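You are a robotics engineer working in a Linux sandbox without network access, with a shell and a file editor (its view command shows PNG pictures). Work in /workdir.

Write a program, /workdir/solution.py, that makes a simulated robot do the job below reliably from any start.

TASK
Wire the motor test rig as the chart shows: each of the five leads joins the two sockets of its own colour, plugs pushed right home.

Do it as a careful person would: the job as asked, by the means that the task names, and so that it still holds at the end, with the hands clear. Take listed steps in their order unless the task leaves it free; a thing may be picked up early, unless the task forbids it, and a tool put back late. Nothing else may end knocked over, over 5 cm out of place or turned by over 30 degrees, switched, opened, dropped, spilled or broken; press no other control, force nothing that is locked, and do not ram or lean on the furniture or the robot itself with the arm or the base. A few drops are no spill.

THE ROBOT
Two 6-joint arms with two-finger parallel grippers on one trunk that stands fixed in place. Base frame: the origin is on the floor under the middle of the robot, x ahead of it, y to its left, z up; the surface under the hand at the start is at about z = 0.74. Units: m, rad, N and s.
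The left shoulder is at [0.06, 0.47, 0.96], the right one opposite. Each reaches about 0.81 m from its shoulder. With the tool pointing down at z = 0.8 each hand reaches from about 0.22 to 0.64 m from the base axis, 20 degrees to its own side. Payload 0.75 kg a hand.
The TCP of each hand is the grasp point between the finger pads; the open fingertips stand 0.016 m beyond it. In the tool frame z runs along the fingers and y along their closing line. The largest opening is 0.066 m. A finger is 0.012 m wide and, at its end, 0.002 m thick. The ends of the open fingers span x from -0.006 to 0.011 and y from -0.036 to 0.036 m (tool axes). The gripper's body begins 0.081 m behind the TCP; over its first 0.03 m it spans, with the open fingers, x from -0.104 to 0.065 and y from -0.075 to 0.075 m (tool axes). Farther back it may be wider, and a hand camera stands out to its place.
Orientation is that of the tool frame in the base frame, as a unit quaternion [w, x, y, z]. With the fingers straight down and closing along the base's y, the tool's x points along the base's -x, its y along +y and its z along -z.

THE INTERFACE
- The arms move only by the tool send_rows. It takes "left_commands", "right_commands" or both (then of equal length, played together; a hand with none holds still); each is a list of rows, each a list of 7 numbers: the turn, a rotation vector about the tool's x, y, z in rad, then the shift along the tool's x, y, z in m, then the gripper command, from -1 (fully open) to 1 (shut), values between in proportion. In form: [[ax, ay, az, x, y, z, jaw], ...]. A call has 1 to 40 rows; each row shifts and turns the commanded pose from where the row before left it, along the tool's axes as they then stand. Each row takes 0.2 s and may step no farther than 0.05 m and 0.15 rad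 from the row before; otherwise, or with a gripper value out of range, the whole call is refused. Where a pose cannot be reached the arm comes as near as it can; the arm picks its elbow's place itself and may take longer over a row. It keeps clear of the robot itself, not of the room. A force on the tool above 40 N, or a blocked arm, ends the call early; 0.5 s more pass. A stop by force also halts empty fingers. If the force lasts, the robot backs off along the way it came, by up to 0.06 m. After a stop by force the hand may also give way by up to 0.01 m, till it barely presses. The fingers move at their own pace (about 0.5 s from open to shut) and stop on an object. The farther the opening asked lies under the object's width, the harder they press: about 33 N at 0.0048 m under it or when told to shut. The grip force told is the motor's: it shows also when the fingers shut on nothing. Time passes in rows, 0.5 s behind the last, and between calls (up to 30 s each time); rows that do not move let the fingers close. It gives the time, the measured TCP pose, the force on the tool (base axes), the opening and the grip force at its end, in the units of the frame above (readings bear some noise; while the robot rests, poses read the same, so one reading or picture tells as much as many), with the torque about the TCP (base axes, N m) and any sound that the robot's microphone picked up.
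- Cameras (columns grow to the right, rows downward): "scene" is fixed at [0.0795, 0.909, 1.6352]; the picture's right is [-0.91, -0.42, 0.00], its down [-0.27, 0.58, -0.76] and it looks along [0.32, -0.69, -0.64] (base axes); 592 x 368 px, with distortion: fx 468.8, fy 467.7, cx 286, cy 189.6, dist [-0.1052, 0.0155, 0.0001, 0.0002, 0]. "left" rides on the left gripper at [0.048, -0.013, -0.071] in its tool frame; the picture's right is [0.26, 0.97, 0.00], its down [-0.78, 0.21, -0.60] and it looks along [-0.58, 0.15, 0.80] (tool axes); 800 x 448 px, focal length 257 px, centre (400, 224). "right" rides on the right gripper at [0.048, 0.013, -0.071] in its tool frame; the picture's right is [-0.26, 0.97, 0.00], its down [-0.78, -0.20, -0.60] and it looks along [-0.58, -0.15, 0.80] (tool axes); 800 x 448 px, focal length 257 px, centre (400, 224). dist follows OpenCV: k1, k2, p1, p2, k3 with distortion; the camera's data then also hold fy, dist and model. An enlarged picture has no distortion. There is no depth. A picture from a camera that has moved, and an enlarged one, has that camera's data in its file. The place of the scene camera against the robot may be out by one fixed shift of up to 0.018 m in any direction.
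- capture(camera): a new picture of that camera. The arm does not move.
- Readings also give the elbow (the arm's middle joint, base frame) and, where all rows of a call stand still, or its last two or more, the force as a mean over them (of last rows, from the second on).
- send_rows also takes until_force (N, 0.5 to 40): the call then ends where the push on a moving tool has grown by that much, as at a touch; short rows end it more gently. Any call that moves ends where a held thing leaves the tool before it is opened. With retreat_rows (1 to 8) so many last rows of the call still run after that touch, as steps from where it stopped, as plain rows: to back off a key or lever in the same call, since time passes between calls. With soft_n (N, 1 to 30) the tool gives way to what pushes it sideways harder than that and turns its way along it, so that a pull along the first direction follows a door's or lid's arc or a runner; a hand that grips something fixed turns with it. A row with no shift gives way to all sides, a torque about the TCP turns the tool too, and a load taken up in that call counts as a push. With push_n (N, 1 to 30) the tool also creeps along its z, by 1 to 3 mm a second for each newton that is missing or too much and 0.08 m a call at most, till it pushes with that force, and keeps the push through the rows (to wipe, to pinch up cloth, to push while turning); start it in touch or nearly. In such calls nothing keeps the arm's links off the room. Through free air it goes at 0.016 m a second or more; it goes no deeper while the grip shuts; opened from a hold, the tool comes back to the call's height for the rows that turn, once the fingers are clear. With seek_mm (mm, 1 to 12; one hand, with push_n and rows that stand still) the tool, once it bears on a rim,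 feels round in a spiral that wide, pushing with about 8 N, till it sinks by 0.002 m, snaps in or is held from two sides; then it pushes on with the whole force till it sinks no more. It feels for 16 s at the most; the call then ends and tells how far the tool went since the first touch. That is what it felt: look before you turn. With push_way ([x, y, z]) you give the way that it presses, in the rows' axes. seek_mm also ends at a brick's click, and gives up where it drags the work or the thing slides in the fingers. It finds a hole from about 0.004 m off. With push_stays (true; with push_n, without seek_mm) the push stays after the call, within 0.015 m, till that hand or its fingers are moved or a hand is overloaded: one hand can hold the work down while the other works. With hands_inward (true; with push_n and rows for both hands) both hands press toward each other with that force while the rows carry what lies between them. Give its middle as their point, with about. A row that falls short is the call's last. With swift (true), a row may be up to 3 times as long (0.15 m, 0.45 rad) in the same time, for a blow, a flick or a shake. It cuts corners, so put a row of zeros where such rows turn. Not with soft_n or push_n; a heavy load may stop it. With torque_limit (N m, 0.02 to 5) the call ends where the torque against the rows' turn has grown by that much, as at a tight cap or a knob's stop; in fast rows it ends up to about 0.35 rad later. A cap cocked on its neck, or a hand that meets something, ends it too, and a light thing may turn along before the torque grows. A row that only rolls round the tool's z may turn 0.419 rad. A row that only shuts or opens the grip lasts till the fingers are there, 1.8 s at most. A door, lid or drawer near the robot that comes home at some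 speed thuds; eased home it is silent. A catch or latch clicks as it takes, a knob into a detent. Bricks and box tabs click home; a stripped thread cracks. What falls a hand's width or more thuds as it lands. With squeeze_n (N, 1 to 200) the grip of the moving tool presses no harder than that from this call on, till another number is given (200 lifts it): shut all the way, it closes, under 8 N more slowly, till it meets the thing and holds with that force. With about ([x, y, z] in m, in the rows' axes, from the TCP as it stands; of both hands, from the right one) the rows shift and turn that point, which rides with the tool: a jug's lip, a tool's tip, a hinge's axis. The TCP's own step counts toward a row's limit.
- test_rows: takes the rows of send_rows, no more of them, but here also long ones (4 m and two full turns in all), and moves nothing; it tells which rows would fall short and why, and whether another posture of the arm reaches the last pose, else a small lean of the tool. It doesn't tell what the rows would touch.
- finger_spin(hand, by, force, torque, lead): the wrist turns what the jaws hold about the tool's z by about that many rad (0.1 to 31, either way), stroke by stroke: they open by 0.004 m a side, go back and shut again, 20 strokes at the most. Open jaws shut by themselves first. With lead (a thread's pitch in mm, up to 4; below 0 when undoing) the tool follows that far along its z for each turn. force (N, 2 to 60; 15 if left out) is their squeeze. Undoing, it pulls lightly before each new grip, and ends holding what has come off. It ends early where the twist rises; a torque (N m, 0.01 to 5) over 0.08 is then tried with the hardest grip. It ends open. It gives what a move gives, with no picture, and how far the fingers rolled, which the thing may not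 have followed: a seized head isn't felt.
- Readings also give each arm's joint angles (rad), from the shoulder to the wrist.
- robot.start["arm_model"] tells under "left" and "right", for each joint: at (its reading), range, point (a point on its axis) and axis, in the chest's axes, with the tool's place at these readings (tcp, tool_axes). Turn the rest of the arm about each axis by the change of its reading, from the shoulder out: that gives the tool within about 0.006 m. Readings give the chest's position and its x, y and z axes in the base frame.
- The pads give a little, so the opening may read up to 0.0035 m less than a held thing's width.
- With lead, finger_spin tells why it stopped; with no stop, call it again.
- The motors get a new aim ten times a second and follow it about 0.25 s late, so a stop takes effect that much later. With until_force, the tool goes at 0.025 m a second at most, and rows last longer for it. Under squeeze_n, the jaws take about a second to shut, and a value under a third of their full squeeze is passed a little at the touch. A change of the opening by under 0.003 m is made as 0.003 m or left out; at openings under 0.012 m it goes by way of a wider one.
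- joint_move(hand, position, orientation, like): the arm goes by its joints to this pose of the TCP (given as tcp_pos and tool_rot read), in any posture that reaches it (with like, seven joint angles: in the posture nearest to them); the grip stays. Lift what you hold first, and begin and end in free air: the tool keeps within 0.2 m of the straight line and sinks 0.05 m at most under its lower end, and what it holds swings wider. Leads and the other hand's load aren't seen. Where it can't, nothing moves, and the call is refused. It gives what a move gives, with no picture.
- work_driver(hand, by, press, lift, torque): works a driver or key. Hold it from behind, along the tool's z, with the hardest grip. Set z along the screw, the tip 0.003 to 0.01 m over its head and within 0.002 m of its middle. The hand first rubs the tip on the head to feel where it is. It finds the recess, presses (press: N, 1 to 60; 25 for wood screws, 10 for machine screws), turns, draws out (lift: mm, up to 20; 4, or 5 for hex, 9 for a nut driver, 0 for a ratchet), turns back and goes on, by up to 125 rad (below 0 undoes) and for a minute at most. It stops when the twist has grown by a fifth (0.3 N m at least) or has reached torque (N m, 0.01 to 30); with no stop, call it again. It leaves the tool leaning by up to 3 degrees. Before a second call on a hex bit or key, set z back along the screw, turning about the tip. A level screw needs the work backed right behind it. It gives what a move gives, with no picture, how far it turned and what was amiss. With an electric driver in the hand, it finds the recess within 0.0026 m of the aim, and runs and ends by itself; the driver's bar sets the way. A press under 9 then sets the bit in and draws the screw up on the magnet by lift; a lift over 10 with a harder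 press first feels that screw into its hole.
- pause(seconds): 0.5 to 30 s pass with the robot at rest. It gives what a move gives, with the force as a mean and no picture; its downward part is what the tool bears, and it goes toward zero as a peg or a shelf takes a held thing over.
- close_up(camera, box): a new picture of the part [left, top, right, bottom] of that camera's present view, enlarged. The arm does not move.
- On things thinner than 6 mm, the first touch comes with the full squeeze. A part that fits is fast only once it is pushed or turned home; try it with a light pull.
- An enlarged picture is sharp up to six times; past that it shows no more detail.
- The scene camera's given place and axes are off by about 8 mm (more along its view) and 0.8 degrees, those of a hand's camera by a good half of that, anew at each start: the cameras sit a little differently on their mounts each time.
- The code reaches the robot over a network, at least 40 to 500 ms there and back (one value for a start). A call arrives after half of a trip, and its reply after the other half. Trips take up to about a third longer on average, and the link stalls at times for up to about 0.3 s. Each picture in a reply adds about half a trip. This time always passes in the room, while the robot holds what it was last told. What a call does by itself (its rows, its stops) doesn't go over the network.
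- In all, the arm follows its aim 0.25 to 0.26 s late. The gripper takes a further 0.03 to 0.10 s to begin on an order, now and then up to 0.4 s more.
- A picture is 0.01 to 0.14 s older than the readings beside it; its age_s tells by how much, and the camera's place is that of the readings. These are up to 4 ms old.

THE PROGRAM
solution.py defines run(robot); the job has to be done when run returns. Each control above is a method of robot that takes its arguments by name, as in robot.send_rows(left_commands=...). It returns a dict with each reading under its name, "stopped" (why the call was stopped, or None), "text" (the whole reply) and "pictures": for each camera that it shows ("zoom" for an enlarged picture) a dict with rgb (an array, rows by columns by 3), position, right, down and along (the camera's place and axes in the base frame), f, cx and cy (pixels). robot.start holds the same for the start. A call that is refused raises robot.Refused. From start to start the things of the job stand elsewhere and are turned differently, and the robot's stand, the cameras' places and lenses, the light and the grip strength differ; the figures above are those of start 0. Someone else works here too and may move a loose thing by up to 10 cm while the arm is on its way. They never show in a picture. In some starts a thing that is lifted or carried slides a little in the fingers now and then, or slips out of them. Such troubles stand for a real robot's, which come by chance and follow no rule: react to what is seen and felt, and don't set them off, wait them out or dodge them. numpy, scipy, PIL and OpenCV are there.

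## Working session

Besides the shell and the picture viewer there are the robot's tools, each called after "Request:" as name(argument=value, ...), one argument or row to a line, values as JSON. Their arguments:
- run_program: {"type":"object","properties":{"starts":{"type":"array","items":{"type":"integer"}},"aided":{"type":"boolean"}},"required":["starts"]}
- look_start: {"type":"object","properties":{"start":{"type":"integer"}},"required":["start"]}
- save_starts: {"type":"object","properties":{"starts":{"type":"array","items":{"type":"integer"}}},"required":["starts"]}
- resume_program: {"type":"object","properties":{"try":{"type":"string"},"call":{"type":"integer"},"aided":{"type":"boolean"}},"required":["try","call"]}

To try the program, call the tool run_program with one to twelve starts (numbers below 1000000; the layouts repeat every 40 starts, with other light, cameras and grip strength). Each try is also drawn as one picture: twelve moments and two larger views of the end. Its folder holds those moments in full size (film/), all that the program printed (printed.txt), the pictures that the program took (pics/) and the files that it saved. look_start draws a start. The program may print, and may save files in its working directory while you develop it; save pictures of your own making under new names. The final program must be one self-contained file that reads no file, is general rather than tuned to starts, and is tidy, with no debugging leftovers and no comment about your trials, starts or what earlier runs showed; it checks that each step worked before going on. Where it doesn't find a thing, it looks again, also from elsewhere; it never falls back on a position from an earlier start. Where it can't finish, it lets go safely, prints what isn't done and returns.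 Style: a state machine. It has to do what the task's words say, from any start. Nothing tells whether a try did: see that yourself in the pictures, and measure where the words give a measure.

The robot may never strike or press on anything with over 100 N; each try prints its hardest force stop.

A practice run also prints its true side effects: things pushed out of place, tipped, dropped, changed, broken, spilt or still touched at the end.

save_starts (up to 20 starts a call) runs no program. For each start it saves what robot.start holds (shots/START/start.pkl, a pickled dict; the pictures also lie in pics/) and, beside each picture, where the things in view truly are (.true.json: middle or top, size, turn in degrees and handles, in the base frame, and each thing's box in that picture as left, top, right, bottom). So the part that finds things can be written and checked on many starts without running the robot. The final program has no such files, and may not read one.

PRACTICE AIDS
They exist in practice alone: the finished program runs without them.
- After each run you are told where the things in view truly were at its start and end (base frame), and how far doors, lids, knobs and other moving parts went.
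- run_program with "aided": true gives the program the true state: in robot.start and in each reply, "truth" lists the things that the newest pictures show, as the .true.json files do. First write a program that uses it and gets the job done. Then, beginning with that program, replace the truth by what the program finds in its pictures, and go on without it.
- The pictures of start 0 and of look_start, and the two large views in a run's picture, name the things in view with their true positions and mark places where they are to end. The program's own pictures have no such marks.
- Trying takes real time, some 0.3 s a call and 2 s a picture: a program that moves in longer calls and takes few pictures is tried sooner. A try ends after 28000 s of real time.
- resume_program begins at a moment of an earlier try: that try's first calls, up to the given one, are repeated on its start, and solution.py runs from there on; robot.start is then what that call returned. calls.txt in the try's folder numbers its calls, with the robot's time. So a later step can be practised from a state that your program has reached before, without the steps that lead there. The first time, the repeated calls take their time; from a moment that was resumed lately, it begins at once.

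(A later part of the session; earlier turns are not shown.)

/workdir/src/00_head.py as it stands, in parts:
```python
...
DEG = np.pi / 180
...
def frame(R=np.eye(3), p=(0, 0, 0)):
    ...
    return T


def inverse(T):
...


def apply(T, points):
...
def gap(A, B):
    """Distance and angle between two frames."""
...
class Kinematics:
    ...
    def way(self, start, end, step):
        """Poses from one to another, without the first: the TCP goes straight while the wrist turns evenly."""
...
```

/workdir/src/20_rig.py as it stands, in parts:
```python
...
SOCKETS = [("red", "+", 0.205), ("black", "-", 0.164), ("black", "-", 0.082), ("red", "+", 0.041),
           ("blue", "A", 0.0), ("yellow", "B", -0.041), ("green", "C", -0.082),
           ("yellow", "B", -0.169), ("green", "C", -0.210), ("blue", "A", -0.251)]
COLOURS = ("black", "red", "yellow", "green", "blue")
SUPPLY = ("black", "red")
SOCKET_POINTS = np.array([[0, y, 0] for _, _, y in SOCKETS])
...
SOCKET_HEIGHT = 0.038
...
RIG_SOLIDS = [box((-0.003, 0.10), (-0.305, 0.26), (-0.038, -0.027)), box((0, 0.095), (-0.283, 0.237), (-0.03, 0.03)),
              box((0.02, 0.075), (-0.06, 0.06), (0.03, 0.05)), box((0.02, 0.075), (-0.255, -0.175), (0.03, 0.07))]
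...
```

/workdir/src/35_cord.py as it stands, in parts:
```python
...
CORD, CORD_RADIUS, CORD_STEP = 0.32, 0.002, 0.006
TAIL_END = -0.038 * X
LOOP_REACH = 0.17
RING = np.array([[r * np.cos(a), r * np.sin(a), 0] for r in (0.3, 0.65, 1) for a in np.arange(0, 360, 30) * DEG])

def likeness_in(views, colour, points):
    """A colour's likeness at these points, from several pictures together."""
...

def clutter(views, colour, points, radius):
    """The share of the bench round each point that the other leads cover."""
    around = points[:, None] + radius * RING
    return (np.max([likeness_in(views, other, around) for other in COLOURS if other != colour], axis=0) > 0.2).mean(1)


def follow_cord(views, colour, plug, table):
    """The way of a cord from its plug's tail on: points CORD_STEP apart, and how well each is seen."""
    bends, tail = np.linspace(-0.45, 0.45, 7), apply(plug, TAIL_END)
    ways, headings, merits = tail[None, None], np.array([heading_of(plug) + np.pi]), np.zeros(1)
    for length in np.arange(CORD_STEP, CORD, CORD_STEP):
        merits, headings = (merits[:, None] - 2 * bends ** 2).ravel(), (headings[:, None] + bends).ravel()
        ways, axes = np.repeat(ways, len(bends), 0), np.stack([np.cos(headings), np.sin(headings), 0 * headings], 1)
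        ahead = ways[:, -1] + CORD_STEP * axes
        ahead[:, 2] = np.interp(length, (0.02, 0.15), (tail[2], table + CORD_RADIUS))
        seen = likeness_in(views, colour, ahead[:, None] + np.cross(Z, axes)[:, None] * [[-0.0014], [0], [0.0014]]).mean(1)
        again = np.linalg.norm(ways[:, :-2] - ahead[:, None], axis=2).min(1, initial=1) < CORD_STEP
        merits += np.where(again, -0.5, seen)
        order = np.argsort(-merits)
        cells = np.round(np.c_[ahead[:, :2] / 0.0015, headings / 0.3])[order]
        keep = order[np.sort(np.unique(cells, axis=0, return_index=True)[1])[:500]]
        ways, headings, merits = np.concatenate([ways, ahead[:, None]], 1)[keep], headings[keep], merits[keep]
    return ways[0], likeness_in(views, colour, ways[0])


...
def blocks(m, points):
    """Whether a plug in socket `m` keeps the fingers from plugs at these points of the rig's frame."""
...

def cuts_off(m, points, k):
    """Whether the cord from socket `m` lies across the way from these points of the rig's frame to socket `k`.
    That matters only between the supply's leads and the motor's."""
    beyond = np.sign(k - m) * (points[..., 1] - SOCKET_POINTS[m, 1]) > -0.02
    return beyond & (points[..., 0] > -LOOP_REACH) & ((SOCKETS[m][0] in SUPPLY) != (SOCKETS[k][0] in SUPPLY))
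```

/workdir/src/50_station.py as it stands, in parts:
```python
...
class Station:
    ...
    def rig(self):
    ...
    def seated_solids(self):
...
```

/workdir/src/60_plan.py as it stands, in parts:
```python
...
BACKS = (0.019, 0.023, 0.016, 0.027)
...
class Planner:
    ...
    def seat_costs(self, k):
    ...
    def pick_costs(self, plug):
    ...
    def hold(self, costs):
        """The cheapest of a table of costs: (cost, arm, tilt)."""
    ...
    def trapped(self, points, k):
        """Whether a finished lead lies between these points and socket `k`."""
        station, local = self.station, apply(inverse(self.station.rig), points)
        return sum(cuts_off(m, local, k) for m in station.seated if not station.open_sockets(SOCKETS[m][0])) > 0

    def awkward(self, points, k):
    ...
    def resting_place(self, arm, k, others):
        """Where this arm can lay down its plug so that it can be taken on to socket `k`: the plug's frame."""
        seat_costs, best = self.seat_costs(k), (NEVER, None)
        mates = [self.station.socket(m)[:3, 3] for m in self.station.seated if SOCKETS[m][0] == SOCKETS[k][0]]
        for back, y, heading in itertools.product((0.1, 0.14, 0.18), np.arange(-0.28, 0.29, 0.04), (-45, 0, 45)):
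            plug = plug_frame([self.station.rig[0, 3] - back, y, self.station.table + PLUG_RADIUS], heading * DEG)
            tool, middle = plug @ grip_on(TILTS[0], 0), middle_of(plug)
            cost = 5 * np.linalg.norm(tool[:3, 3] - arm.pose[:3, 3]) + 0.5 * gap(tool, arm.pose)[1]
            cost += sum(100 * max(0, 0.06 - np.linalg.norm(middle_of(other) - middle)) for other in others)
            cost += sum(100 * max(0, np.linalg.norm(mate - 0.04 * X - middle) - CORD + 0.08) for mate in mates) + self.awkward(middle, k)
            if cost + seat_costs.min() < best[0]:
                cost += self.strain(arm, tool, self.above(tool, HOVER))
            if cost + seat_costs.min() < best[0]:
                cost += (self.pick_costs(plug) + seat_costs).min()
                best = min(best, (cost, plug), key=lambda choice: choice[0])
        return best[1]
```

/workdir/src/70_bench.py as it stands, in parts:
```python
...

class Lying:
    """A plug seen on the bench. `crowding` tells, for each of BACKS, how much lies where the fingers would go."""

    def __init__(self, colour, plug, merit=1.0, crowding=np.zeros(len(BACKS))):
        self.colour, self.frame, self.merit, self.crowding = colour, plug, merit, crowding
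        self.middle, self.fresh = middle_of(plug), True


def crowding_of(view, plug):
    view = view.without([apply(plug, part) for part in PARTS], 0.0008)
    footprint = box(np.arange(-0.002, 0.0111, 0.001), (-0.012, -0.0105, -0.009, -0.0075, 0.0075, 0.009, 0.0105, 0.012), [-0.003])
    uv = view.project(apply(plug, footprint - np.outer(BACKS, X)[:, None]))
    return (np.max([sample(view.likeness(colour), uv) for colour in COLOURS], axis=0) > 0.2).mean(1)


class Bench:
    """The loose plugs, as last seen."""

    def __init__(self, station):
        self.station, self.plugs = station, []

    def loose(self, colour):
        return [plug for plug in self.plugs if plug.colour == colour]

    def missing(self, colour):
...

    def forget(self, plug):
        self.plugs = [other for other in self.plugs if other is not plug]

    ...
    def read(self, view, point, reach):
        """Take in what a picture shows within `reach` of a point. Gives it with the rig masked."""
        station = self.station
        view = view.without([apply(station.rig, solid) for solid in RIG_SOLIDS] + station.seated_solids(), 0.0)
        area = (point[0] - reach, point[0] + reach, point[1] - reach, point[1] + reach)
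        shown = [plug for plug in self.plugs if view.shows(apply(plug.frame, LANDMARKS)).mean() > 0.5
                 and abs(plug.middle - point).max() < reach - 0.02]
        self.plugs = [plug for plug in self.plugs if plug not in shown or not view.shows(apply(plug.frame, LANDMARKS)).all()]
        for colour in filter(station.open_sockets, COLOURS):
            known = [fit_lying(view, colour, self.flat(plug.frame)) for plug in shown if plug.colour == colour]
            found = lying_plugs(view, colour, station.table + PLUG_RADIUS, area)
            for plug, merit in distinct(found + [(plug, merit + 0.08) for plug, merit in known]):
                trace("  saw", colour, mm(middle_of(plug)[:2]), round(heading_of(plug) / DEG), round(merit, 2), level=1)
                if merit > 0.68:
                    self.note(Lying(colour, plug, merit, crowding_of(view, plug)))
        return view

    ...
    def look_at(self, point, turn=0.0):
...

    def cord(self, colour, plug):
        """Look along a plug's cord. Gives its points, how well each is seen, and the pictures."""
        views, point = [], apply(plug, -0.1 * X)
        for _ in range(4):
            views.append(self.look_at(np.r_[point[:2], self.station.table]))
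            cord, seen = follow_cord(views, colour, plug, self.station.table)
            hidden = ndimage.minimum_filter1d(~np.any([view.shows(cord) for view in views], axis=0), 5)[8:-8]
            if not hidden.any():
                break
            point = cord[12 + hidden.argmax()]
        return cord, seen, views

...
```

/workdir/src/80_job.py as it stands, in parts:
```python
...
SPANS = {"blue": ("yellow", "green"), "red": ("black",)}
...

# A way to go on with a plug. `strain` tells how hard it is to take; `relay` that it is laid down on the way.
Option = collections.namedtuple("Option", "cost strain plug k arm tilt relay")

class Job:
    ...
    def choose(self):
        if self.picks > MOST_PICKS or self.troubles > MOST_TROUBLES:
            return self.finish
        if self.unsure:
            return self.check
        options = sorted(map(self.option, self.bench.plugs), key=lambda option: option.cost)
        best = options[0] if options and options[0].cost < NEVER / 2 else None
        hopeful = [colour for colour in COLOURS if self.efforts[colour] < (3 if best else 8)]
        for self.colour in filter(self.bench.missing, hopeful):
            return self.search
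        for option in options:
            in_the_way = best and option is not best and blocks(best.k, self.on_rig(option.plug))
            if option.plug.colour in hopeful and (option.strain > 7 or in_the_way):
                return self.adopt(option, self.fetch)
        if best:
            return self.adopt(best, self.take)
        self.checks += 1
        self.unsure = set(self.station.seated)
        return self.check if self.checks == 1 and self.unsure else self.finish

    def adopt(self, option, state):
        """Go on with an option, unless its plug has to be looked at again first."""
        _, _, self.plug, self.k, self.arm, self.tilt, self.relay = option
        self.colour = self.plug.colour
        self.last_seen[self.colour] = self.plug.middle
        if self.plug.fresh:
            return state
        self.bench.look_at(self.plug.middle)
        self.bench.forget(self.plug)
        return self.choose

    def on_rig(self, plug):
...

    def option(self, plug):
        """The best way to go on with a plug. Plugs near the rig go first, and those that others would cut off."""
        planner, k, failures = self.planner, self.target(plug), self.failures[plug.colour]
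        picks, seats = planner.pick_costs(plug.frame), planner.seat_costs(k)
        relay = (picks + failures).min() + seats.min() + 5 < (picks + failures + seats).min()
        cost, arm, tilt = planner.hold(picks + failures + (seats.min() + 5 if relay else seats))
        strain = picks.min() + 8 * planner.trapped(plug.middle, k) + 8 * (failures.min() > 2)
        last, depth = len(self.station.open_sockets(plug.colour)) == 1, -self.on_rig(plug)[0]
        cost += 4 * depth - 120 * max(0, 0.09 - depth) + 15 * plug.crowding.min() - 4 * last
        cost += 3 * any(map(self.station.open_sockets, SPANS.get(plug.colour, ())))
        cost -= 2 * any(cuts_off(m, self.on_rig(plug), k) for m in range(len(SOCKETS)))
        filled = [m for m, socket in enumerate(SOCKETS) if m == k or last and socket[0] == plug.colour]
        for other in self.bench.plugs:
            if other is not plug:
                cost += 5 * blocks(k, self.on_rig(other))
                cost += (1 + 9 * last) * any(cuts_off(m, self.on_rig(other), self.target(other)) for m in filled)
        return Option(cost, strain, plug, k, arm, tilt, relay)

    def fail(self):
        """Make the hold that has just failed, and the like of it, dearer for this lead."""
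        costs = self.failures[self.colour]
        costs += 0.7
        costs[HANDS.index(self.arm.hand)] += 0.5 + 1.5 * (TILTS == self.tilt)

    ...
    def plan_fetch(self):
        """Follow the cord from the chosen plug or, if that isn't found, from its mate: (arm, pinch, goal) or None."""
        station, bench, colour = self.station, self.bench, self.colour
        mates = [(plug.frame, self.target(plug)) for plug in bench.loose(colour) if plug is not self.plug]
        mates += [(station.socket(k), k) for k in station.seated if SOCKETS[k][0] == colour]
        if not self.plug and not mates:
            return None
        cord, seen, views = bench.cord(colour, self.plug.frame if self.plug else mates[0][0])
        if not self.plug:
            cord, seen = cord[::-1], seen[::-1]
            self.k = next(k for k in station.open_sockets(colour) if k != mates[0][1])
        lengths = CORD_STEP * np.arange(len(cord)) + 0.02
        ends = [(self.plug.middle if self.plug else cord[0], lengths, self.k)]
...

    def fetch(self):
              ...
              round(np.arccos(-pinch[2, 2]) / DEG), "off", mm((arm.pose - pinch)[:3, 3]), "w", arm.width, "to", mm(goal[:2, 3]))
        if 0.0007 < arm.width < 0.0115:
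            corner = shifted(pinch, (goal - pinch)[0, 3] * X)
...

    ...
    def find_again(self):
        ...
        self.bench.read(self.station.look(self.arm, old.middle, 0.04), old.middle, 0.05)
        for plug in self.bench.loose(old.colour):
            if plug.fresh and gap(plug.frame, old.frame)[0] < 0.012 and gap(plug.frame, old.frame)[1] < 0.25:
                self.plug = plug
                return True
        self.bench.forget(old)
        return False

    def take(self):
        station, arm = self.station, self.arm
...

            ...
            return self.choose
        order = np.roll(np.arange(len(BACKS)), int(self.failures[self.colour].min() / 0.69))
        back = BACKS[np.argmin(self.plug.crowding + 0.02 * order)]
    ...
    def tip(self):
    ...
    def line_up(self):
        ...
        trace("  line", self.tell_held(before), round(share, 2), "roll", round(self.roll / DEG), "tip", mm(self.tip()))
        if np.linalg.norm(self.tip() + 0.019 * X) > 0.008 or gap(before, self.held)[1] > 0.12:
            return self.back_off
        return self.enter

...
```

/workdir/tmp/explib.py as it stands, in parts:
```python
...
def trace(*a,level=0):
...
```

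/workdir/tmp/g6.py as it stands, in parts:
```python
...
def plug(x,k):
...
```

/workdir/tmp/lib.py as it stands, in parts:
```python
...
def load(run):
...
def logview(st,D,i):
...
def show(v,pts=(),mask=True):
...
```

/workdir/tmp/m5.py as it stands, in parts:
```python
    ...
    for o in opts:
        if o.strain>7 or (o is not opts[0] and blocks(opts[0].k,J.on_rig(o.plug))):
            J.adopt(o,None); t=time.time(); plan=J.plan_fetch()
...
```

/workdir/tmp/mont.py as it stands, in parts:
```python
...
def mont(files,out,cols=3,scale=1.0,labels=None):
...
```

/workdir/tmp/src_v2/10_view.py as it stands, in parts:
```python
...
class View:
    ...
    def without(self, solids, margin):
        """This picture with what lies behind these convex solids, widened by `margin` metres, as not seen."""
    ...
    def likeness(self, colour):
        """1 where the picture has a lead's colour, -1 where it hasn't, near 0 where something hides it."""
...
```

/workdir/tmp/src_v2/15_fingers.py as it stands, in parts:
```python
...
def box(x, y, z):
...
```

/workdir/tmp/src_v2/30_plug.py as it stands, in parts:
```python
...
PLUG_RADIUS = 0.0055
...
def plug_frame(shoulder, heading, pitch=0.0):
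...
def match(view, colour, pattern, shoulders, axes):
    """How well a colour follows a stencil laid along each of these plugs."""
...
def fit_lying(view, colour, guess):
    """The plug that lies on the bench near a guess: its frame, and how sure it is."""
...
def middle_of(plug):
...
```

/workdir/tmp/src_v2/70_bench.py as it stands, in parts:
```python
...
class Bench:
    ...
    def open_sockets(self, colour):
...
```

View /workdir/tmp/o.png

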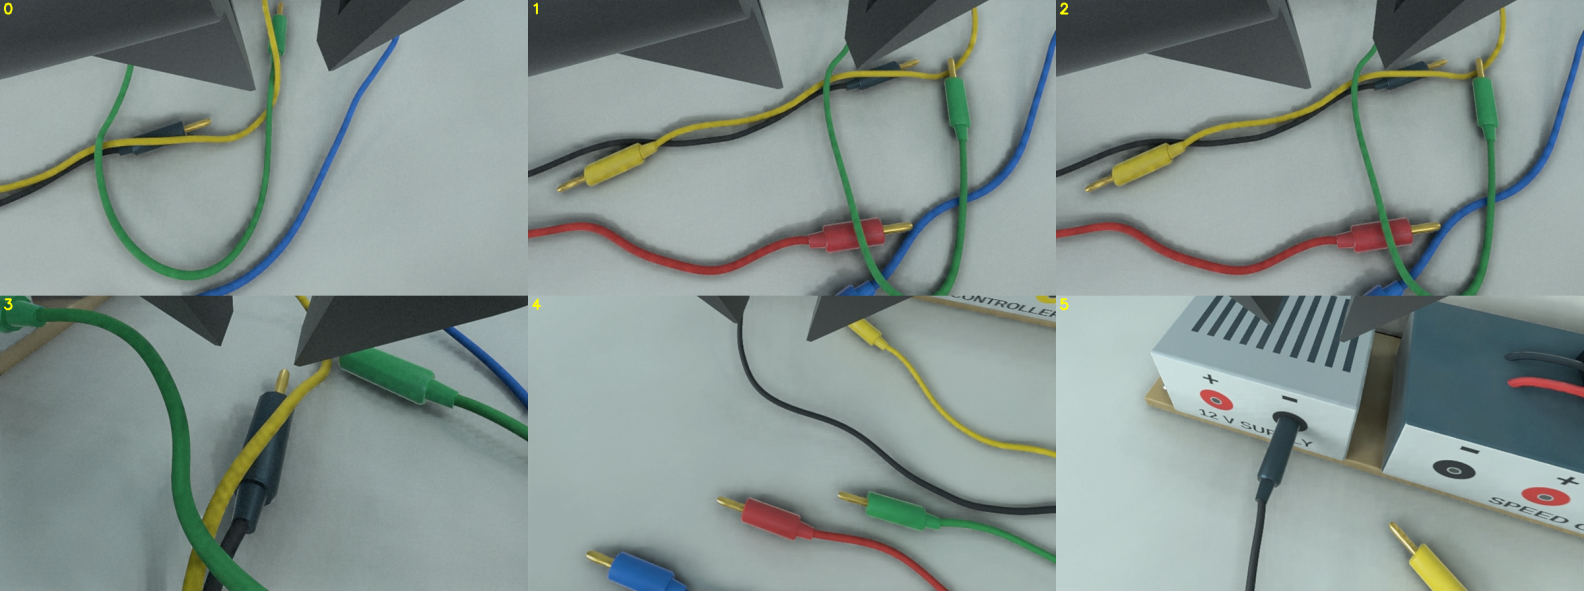

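```bash
cd /workdir && cat > tmp/ed.py <<'E'
def edit(p,*pairs):
    p='/workdir/src/'+p; s=open(p).read()
    for a,b in pairs:
        assert s.count(a)==1,(p,a,s.count(a))
        s=s.replace(a,b)
    open(p,'w').write(s)
def between(p,a,b,new):
    p='/workdir/src/'+p; s=open(p).read(); i=s.index(a); j=s.index(b,i) if b else len(s)
    open(p,'w').write(s[:i]+new+s[j:])
E
python3 - <<'E'
exec(open('/workdir/tmp/ed.py').read())
edit('35_cord.py',("LOOP_REACH = 0.17\n",""))
between('35_cord.py','def cuts_off(',None,'''def traps(colour, points, k):
    """Whether the finished lead of this colour lies round these points of the rig's frame,
    or between them and socket `k`."""
    left, right = [y for other, _, y in SOCKETS if other == colour]
    reach, target = 0.045 + 0.42 * np.sqrt(CORD ** 2 - (left - right) ** 2), SOCKET_POINTS[k, 1]
    if (colour in SUPPLY) != (SOCKETS[k][0] in SUPPLY):
        left, right = (np.inf, right) if target < right else (left, -np.inf)
    x, y = points[..., 0], points[..., 1]
    return (x > -reach) & (y > right - 0.025) & (y < left + 0.025) & (colour != SOCKETS[k][0])
''')
edit('60_plan.py',
('''        """Whether a finished lead lies between these points and socket `k`."""
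        station, local = self.station, apply(inverse(self.station.rig), points)
        return sum(cuts_off(m, local, k) for m in station.seated if not station.open_sockets(SOCKETS[m][0])) > 0
''','''        """Whether a plug for socket `k` at these points would catch on a finished lead."""
        local = apply(inverse(self.station.rig), points)
        return sum(traps(colour, local, k) for colour in COLOURS if not self.station.open_sockets(colour)) > 0
'''),
("(0.1, 0.14, 0.18), np.arange(-0.28, 0.29, 0.04), (-45, 0, 45)):\n            plug = plug_frame([self.station.rig[0, 3] - back, y, self.station.table + PLUG_RADIUS], heading * DEG)",
 "(0.1, 0.14, 0.18), np.arange(-0.36, 0.33, 0.04), (-45, 0, 45)):\n            plug = self.station.rig @ plug_frame([-back, y, PLUG_RADIUS - SOCKET_HEIGHT], heading * DEG)"))
between('70_bench.py','def crowding_of(','class Bench','''def crowding_of(view, colour, plug):
    footprint = box(np.arange(-0.002, 0.0111, 0.001), np.arange(-0.012, 0.0121, 0.0015), [0])
    footprint[:, 2] = np.where(abs(footprint[:, 1]) < PLUG_RADIUS, PLUG_RADIUS, -0.003)
    return covered([view], colour, apply(plug, footprint - np.outer(BACKS, X)[:, None])).mean(1)


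''')
edit('70_bench.py',("crowding_of(view, plug)))","crowding_of(view, colour, plug)))"),
('''    def forget(self, plug):''','''    def near(self, old, reach):
        """The freshly seen plug that is the same as an old one, or None."""
        plugs = [plug for plug in self.loose(old.colour) if plug.fresh and np.linalg.norm(plug.middle - old.middle) < reach]
        return plugs[0] if plugs else None

    def forget(self, plug):'''),
("views, point = [], apply(plug, -0.1 * X)","views, point = list(views), apply(plug, -0.1 * X)"),
("def cord(self, colour, plug):","def cord(self, colour, plug, views):"))
between('35_cord.py','def clutter(','def follow_cord','''def covered(views, colour, points):
    """Whether any other lead than this one shows at these points."""
    return np.max([likeness_in(views, other, points) for other in COLOURS if other != colour], axis=0) > 0.2


def clutter(views, colour, points, radius):
    """The share of the bench round each point that the other leads cover."""
    return covered(views, colour, points[:, None] + radius * RING).mean(1)


''')
edit('80_job.py',
('''# A way to go on with a plug. `strain` tells how hard it is to take; `relay` that it is laid down on the way.
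Option = collections.namedtuple("Option", "cost strain plug k arm tilt relay")''',
'''CROWDED = 0.1

# A way to go on with a plug. It is `cramped` if the hand has hardly room or reach for it, `tangled` if other
# leads would catch on it. With `relay` it is laid down on the way.
Option = collections.namedtuple("Option", "cost cramped tangled plug k arm tilt relay")'''),
('''            in_the_way = best and option is not best and blocks(best.k, self.on_rig(option.plug))
            if option.plug.colour in hopeful and (option.strain > 7 or in_the_way):''',
'''            hindrance = option.tangled if option is best else best and blocks(best.k, self.on_rig(option.plug))
            if option.plug.colour in hopeful and (option.cramped or hindrance):'''),
("_, _, self.plug, self.k","*_, self.plug, self.k"),
('''        mates = [(plug.frame, self.target(plug)) for plug in bench.loose(colour) if plug is not self.plug]
''','''        views = [bench.look_at(self.plug.middle)] if self.plug else []
        self.plug = self.plug and bench.near(self.plug, 0.025)
        mates = [(plug.frame, self.target(plug)) for plug in bench.loose(colour) if plug is not self.plug]
'''),
("if not self.plug and not mates:","if not self.plug and (not mates or not bench.missing(colour)):"),
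("self.plug.frame if self.plug else mates[0][0])","self.plug.frame if self.plug else mates[0][0], views)"),
("if 0.0007 < arm.width < 0.0115:","if arm.width < 0.0115:"),
('''        for plug in self.bench.loose(old.colour):
            if plug.fresh and gap(plug.frame, old.frame)[0] < 0.012 and gap(plug.frame, old.frame)[1] < 0.25:
                self.plug = plug
                return True
        self.bench.forget(old)
        return False
''','''        self.bench.forget(old)
        self.plug = self.bench.near(old, 0.012)
        return self.plug and gap(self.plug.frame, old.frame)[1] < 0.25
'''),
('''        order = np.roll(''','''        if self.plug.crowding.min() > CROWDED and self.efforts[self.colour] < 3:
            trace("crowded", self.plug.crowding.round(2))
            return self.fetch
        order = np.roll('''),
('''        if np.linalg.norm(self.tip() + 0.019 * X) > 0.008 or gap(before, self.held)[1] > 0.12:
''','''        if share <= 0.45 and self.efforts[self.colour] < 3:
            self.misses += 2
            return self.back_off
        if np.linalg.norm(self.tip() + 0.019 * X) > 0.008 or gap(before, self.held)[1] > 0.12:
'''),
)
between('80_job.py','    def option(self, plug):','    def fail(self):','''    def option(self, plug):
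        """The best way to go on with a plug."""
        planner, k, failures = self.planner, self.target(plug), self.failures[plug.colour]
        picks, seats = planner.pick_costs(plug.frame), planner.seat_costs(k)
        relay = (picks + failures).min() + seats.min() + 5 < (picks + failures + seats).min()
        cost, arm, tilt = planner.hold(picks + failures + (seats.min() + 5 if relay else seats))
        tangled = planner.trapped(plug.middle, k) or plug.crowding.min() > CROWDED or failures.min() > 2
        cost += 4 * tangled + 15 * plug.crowding.min() + self.turn_cost(plug, k)
        return Option(cost, picks.min() > 7, tangled, plug, k, arm, tilt, relay)

    def turn_cost(self, plug, k):
        """What it costs to seat this plug before the others. Those near the rig go first, a lead that is begun
        is finished, inner leads go before outer ones, and no other plug should get shut in."""
        last, depth = len(self.station.open_sockets(plug.colour)) == 1, -self.on_rig(plug)[0]
        cost = 4 * depth - 70 * max(0, 0.09 - depth) - 4 * last
        cost += (3 + 4 * last) * any(map(self.station.open_sockets, SPANS.get(plug.colour, ())))
        cost -= 2 * any(traps(colour, self.on_rig(plug), k) for colour in COLOURS)
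        others = [other for other in self.bench.plugs if other is not plug]
        cost += 5 * any(blocks(k, self.on_rig(other)) for other in others)
        return cost + 14 * last * any(traps(plug.colour, self.on_rig(other), self.target(other)) for other in others)

''')
E
cat > tmp/m6.py <<'E'
exec(open('/workdir/tmp/lib.py').read())
import re
# crowding in the far and the close view, for each take
for run in sys.argv[1:]:
    st,D=load(run); P=[i for i,c in enumerate(D['log']) if c['name']=='close_up']; out=[]
    for l in open(f'runs/{run}/trace.txt'):
        m=re.match(r'(\d+) take (\w+) (\S+) (\S+) (\S+)',l)
        if m:
            n,c=int(m[1]),m[2]; mid=np.array([float(m[3])/1000,float(m[4])/1000,0.7455]); g=plug_frame(mid,int(m[5])*DEG)@frame(p=0.015*X); r=[]
            for i in (max(p for p in P if p<n),min(p for p in P if p>n)):
                v,a=logview(st,D,i); v=v.without([apply(st.rig,s) for s in RIG_SOLIDS]+st.seated_solids(),0.0)
                f,mer=fit_lying(v,c,g); r.append('%.2f'%crowding_of(v,c,f).min() if mer>0.68 else '-')
            out.append('%d%s:%s'%(n,c[:3],'/'.join(r)))
    print(run,' '.join(out))
E
python3 tmp/m6.py 017_start3 017_start11 017_start7 017_start12 017_start27 016_start5 016_start6
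```

```text
017_start3 77bla:-/0.00 121gre:0.05/0.00 155yel:0.05/0.06 188blu:0.05/0.00 222red:0.02/0.00 311bla:-/0.19 331yel:0.01/0.16 370bla:0.00/0.00 424gre:0.00/- 442gre:0.13/0.21 477red:0.07/0.05 509blu:0.04/0.00
017_start11 50gre:0.00/0.13 68yel:0.14/0.00 128gre:0.00/0.00 162bla:0.00/0.00 270gre:0.01/- 275gre:0.01/- 280gre:0.01/- 303yel:0.00/0.00 336gre:0.00/0.00 446bla:0.00/0.00 478gre:0.06/0.00 535gre:0.00/0.04 568red:0.00/0.01 614red:0.00/0.00 651blu:0.08/0.00 696blu:0.00/0.00
017_start7 45gre:-/0.03 79yel:0.02/0.00 136yel:-/0.00 191gre:0.00/0.00 227blu:0.00/0.00 260blu:0.01/0.00 292bla:0.00/0.00 399bla:0.00/0.00 432red:0.00/0.00 496red:0.00/0.00
017_start12 56yel:0.00/0.00 87bla:0.00/0.00 123yel:-/0.00 178gre:-/0.00 210gre:0.00/0.00 244blu:0.03/0.00 280bla:0.00/0.00 312blu:0.00/0.00 347red:0.03/0.03 380red:0.01/0.00
017_start27 87gre:-/0.00 124yel:0.06/0.00 181bla:0.00/0.00 214bla:0.00/0.00 252blu:-/0.00 293red:0.18/0.18 330gre:-/0.00 362yel:0.13/0.00 396red:0.16/0.02 433blu:0.31/0.00
016_start5 50yel:0.00/0.01 90yel:0.01/0.00 128gre:0.00/0.00 160gre:0.01/0.00 191blu:0.00/0.00 225blu:0.04/0.00 258bla:0.00/0.00 290bla:0.18/0.00 306bla:-/0.00 337red:0.03/0.00 371red:0.02/0.00
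016_start6 45bla:-/0.00 79gre:0.19/0.28 114gre:0.00/0.00 148yel:0.00/0.09 180bla:0.00/0.00 212red:0.00/0.00 244red:0.00/0.00 280yel:0.08/0.09 286yel:0.09/0.04 319blu:0.03/0.00 350blu:0.00/0.00
```

```bash
cd /workdir && python3 - <<'E'
exec(open('/workdir/tmp/lib.py').read())
ims=[]
for run,a in (('017_start27',297),('016_start6',83),('017_start3',335),('017_start3',446),('017_start11',54),('017_start27',432)):
    st,D=load(run); i=max(p for p,c in enumerate(D['log']) if c['name']=='close_up' and p<=a)
    v,_=logview(st,D,i); im=show(v,mask=False)
    cv2.drawContours(im,cv2.findContours((v.likeness('black')[::-1,::-1]>.2).astype(np.uint8),cv2.RETR_LIST,cv2.CHAIN_APPROX_NONE)[0],-1,(255,0,255),1)
    ims.append(im)
mont(ims,'tmp/o.png',3,0.6,range(6))
E
```

```text
(no output)
```

View /workdir/tmp/o.png

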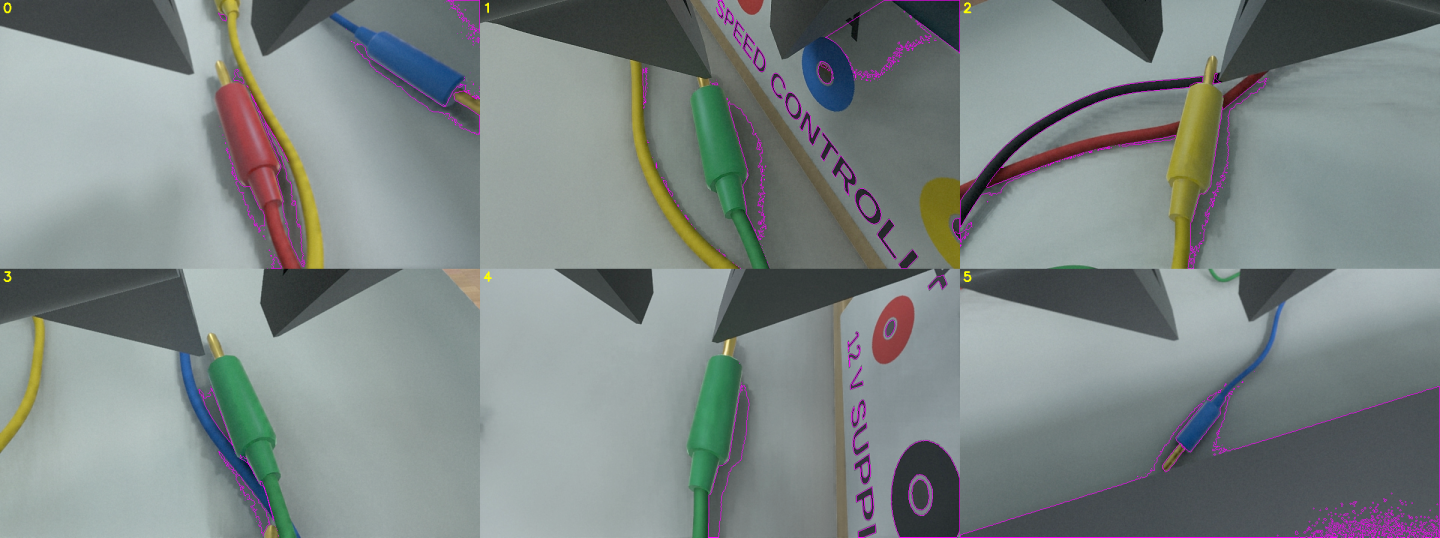

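```bash
cd /workdir && python3 - <<'E'
exec(open('/workdir/tmp/ed.py').read())
edit('35_cord.py',("axis=0) > 0.2","axis=0) > 0.7"))
between('70_bench.py','class Lying:','class Bench','''class Lying:
    """A plug on the bench. `crowding` tells, for each of BACKS, how much lies where the fingers would go;
    it is `buried` if another lead lies over it."""

    def __init__(self, colour, plug, merit=1.0, view=None):
        self.colour, self.frame, self.merit = colour, plug, merit
        self.middle, self.fresh = middle_of(plug), True
        self.crowding, self.buried = np.zeros(len(BACKS)), False
        if view:
            self.crowding = covered([view], colour, apply(plug, FOOTPRINT - np.outer(BACKS, X)[:, None])).mean(1)
            self.buried = covered([view], colour, apply(plug, PLUG_TOP)).mean() > 0.06


''')
edit('70_bench.py',("crowding_of(view, colour, plug)))","view))"),
("\n\n\nclass Lying:",'''
FOOTPRINT = box(np.arange(-0.002, 0.0111, 0.001), (-0.012, -0.0105, -0.009, -0.0075, 0.0075, 0.009, 0.0105, 0.012), [-0.003])
PLUG_TOP = box(np.arange(-0.029, 0, 0.001), (-0.003, -0.0015, 0, 0.0015, 0.003), [0.002])


class Lying:'''))
edit('80_job.py',("CROWDED = 0.1\n",""),
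("plug.crowding.min() > CROWDED or failures","plug.buried or failures"),
("cost += 4 * tangled + 15 * plug.crowding.min()","cost += 5 * tangled + 10 * plug.crowding.min()"),
('''        if self.plug.crowding.min() > CROWDED and self.efforts[self.colour] < 3:
            trace("crowded", self.plug.crowding.round(2))
            return self.fetch
''','''        if self.plug.buried and self.efforts[self.colour] < 3:
            trace("buried")
            return self.choose
'''))
E
sed -i "s/r.append('%.2f'%crowding_of(v,c,f).min() if mer>0.68 else '-')/L=Lying(c,f,1,v); r.append('%d%s'%(100*L.crowding.min(),'B'*int(L.buried)) if mer>0.68 else '-')/" tmp/m6.py; python3 tmp/m6.py 017_start3 017_start11 017_start27 016_start6; python3 tmp/m5.py | cut -c1-220; tmp/build.sh tmp/dev.py; python3 tmp/names.py
```

```text
017_start3 77bla:-/0 121gre:0/0 155yel:0/0 188blu:0/0 222red:0/0 311bla:-/0B 331yel:0/0 370bla:0/0 424gre:0/- 442gre:6/27 477red:3/1 509blu:0/0
017_start11 50gre:0/2 68yel:7/0 128gre:0/0 162bla:0/0 270gre:0/- 275gre:0/- 280gre:0/- 303yel:0/0 336gre:0/0 446bla:0/0 478gre:3/0 535gre:0/0 568red:0/0 614red:0/0 651blu:0/0 696blu:0/0
017_start27 87gre:-/0 124yel:1/0 181bla:0/0 214bla:0/0 252blu:-/0 293red:25/25 330gre:-/0 362yel:0/0 396red:0/0 433blu:12/0
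016_start6 45bla:-/0 79gre:12/19 114gre:0/0 148yel:0/0 180bla:0/0 212red:0/0 244red:0/0 280yel:2/0 286yel:0/0 319blu:0/0 350blu:0/0
1919 solution.py
undefined set()
unused {'__init__', 'least_squares', '__getattr__', 'reading_pose', 'true_plugs'}
attrs {'cramped'}Traceback (most recent call last):
  File "/workdir/tmp/m5.py", line 16, in <module>
    print(run,'t %.1f'%(time.time()-t),' | '.join('%s>%d %.1f/%.1f'%(o.plug.colour,o.k,o.cost,o.strain) for o in opts))
                                       ~~~~~~~~~~^^^^^^^^^^^^^^^^^^^^^^^^^^^^^^^^^^^^^^^^^^^^^^^^^^^^^^^^^^^^^^^^^^^^^
  File "/workdir/tmp/m5.py", line 16, in <genexpr>
    print(run,'t %.1f'%(time.time()-t),' | '.join('%s>%d %.1f/%.1f'%(o.plug.colour,o.k,o.cost,o.strain) for o in opts))
                                                                                              ^^^^^^^^
AttributeError: 'Option' object has no attribute 'strain'
```

```bash
cd /workdir && sed -i "s/%.1f\/%.1f'%(o.plug.colour,o.k,o.cost,o.strain)/%.1f%s'%(o.plug.colour[:3],o.k,o.cost,'C'*int(o.cramped)+'T'*int(o.tangled))/; s/if o.strain>7 or/if o.cramped or/" tmp/m5.py && python3 tmp/m5.py | cut -c1-200
```

```text
016_start3 t 0.3 yel>7 -3.8 | bla>1 -1.3 | bla>2 -0.0 | gre>6 6.3C | yel>5 6.4 | red>0 8.7 | blu>4 9.3 | blu>9 9.6 | red>3 9.7 | gre>8 999.6C
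  fetch cost 4.8 least 1.4 24
   green right 27 28 room 0.0016 ease 0.30 t 1.4
  fetch cost 5.8 least 1.6 20
   green right -22 28 room -0.0000 ease 0.32 t 0.9
016_start1 t 0.2 gre>6 0.6 | yel>5 1.5 | yel>7 2.1 | gre>8 3.0C | red>0 4.1 | blu>4 4.2 | red>3 4.8 | bla>1 5.4 | blu>9 8.9
  fetch cost 3.7 least 1.6 22
   green right -39 28 room 0.0034 ease 0.40 t 1.2
016_start27 t 0.3 yel>5 -2.2 | yel>7 -0.9 | gre>8 0.4 | gre>6 0.7 | bla>1 4.3 | bla>2 4.8 | red>0 6.1 | red>3 7.0 | blu>4 13.7 | blu>9 1007.9C
  fetch cost 4.9 least 2.6 24
   blue left -114 40 room 0.0124 ease 0.43 t 1.3
016_start3 t 0.2 yel>5 -0.6T | blu>9 4.5 | blu>4 9.3 | gre>8 994.6C
  fetch cost 3.8 least 0.8 17
   green right -35 40 room 0.0019 ease 0.50 t 0.9
016_start2 t 0.2 bla>1 -3.7 | yel>7 -2.8 | gre>8 0.6 | yel>5 1.0 | gre>6 1.8 | red>0 2.0 | blu>9 4.1 | blu>4 5.1 | bla>2 5.3 | red>3 11.8
016_start27 t 0.0 
```

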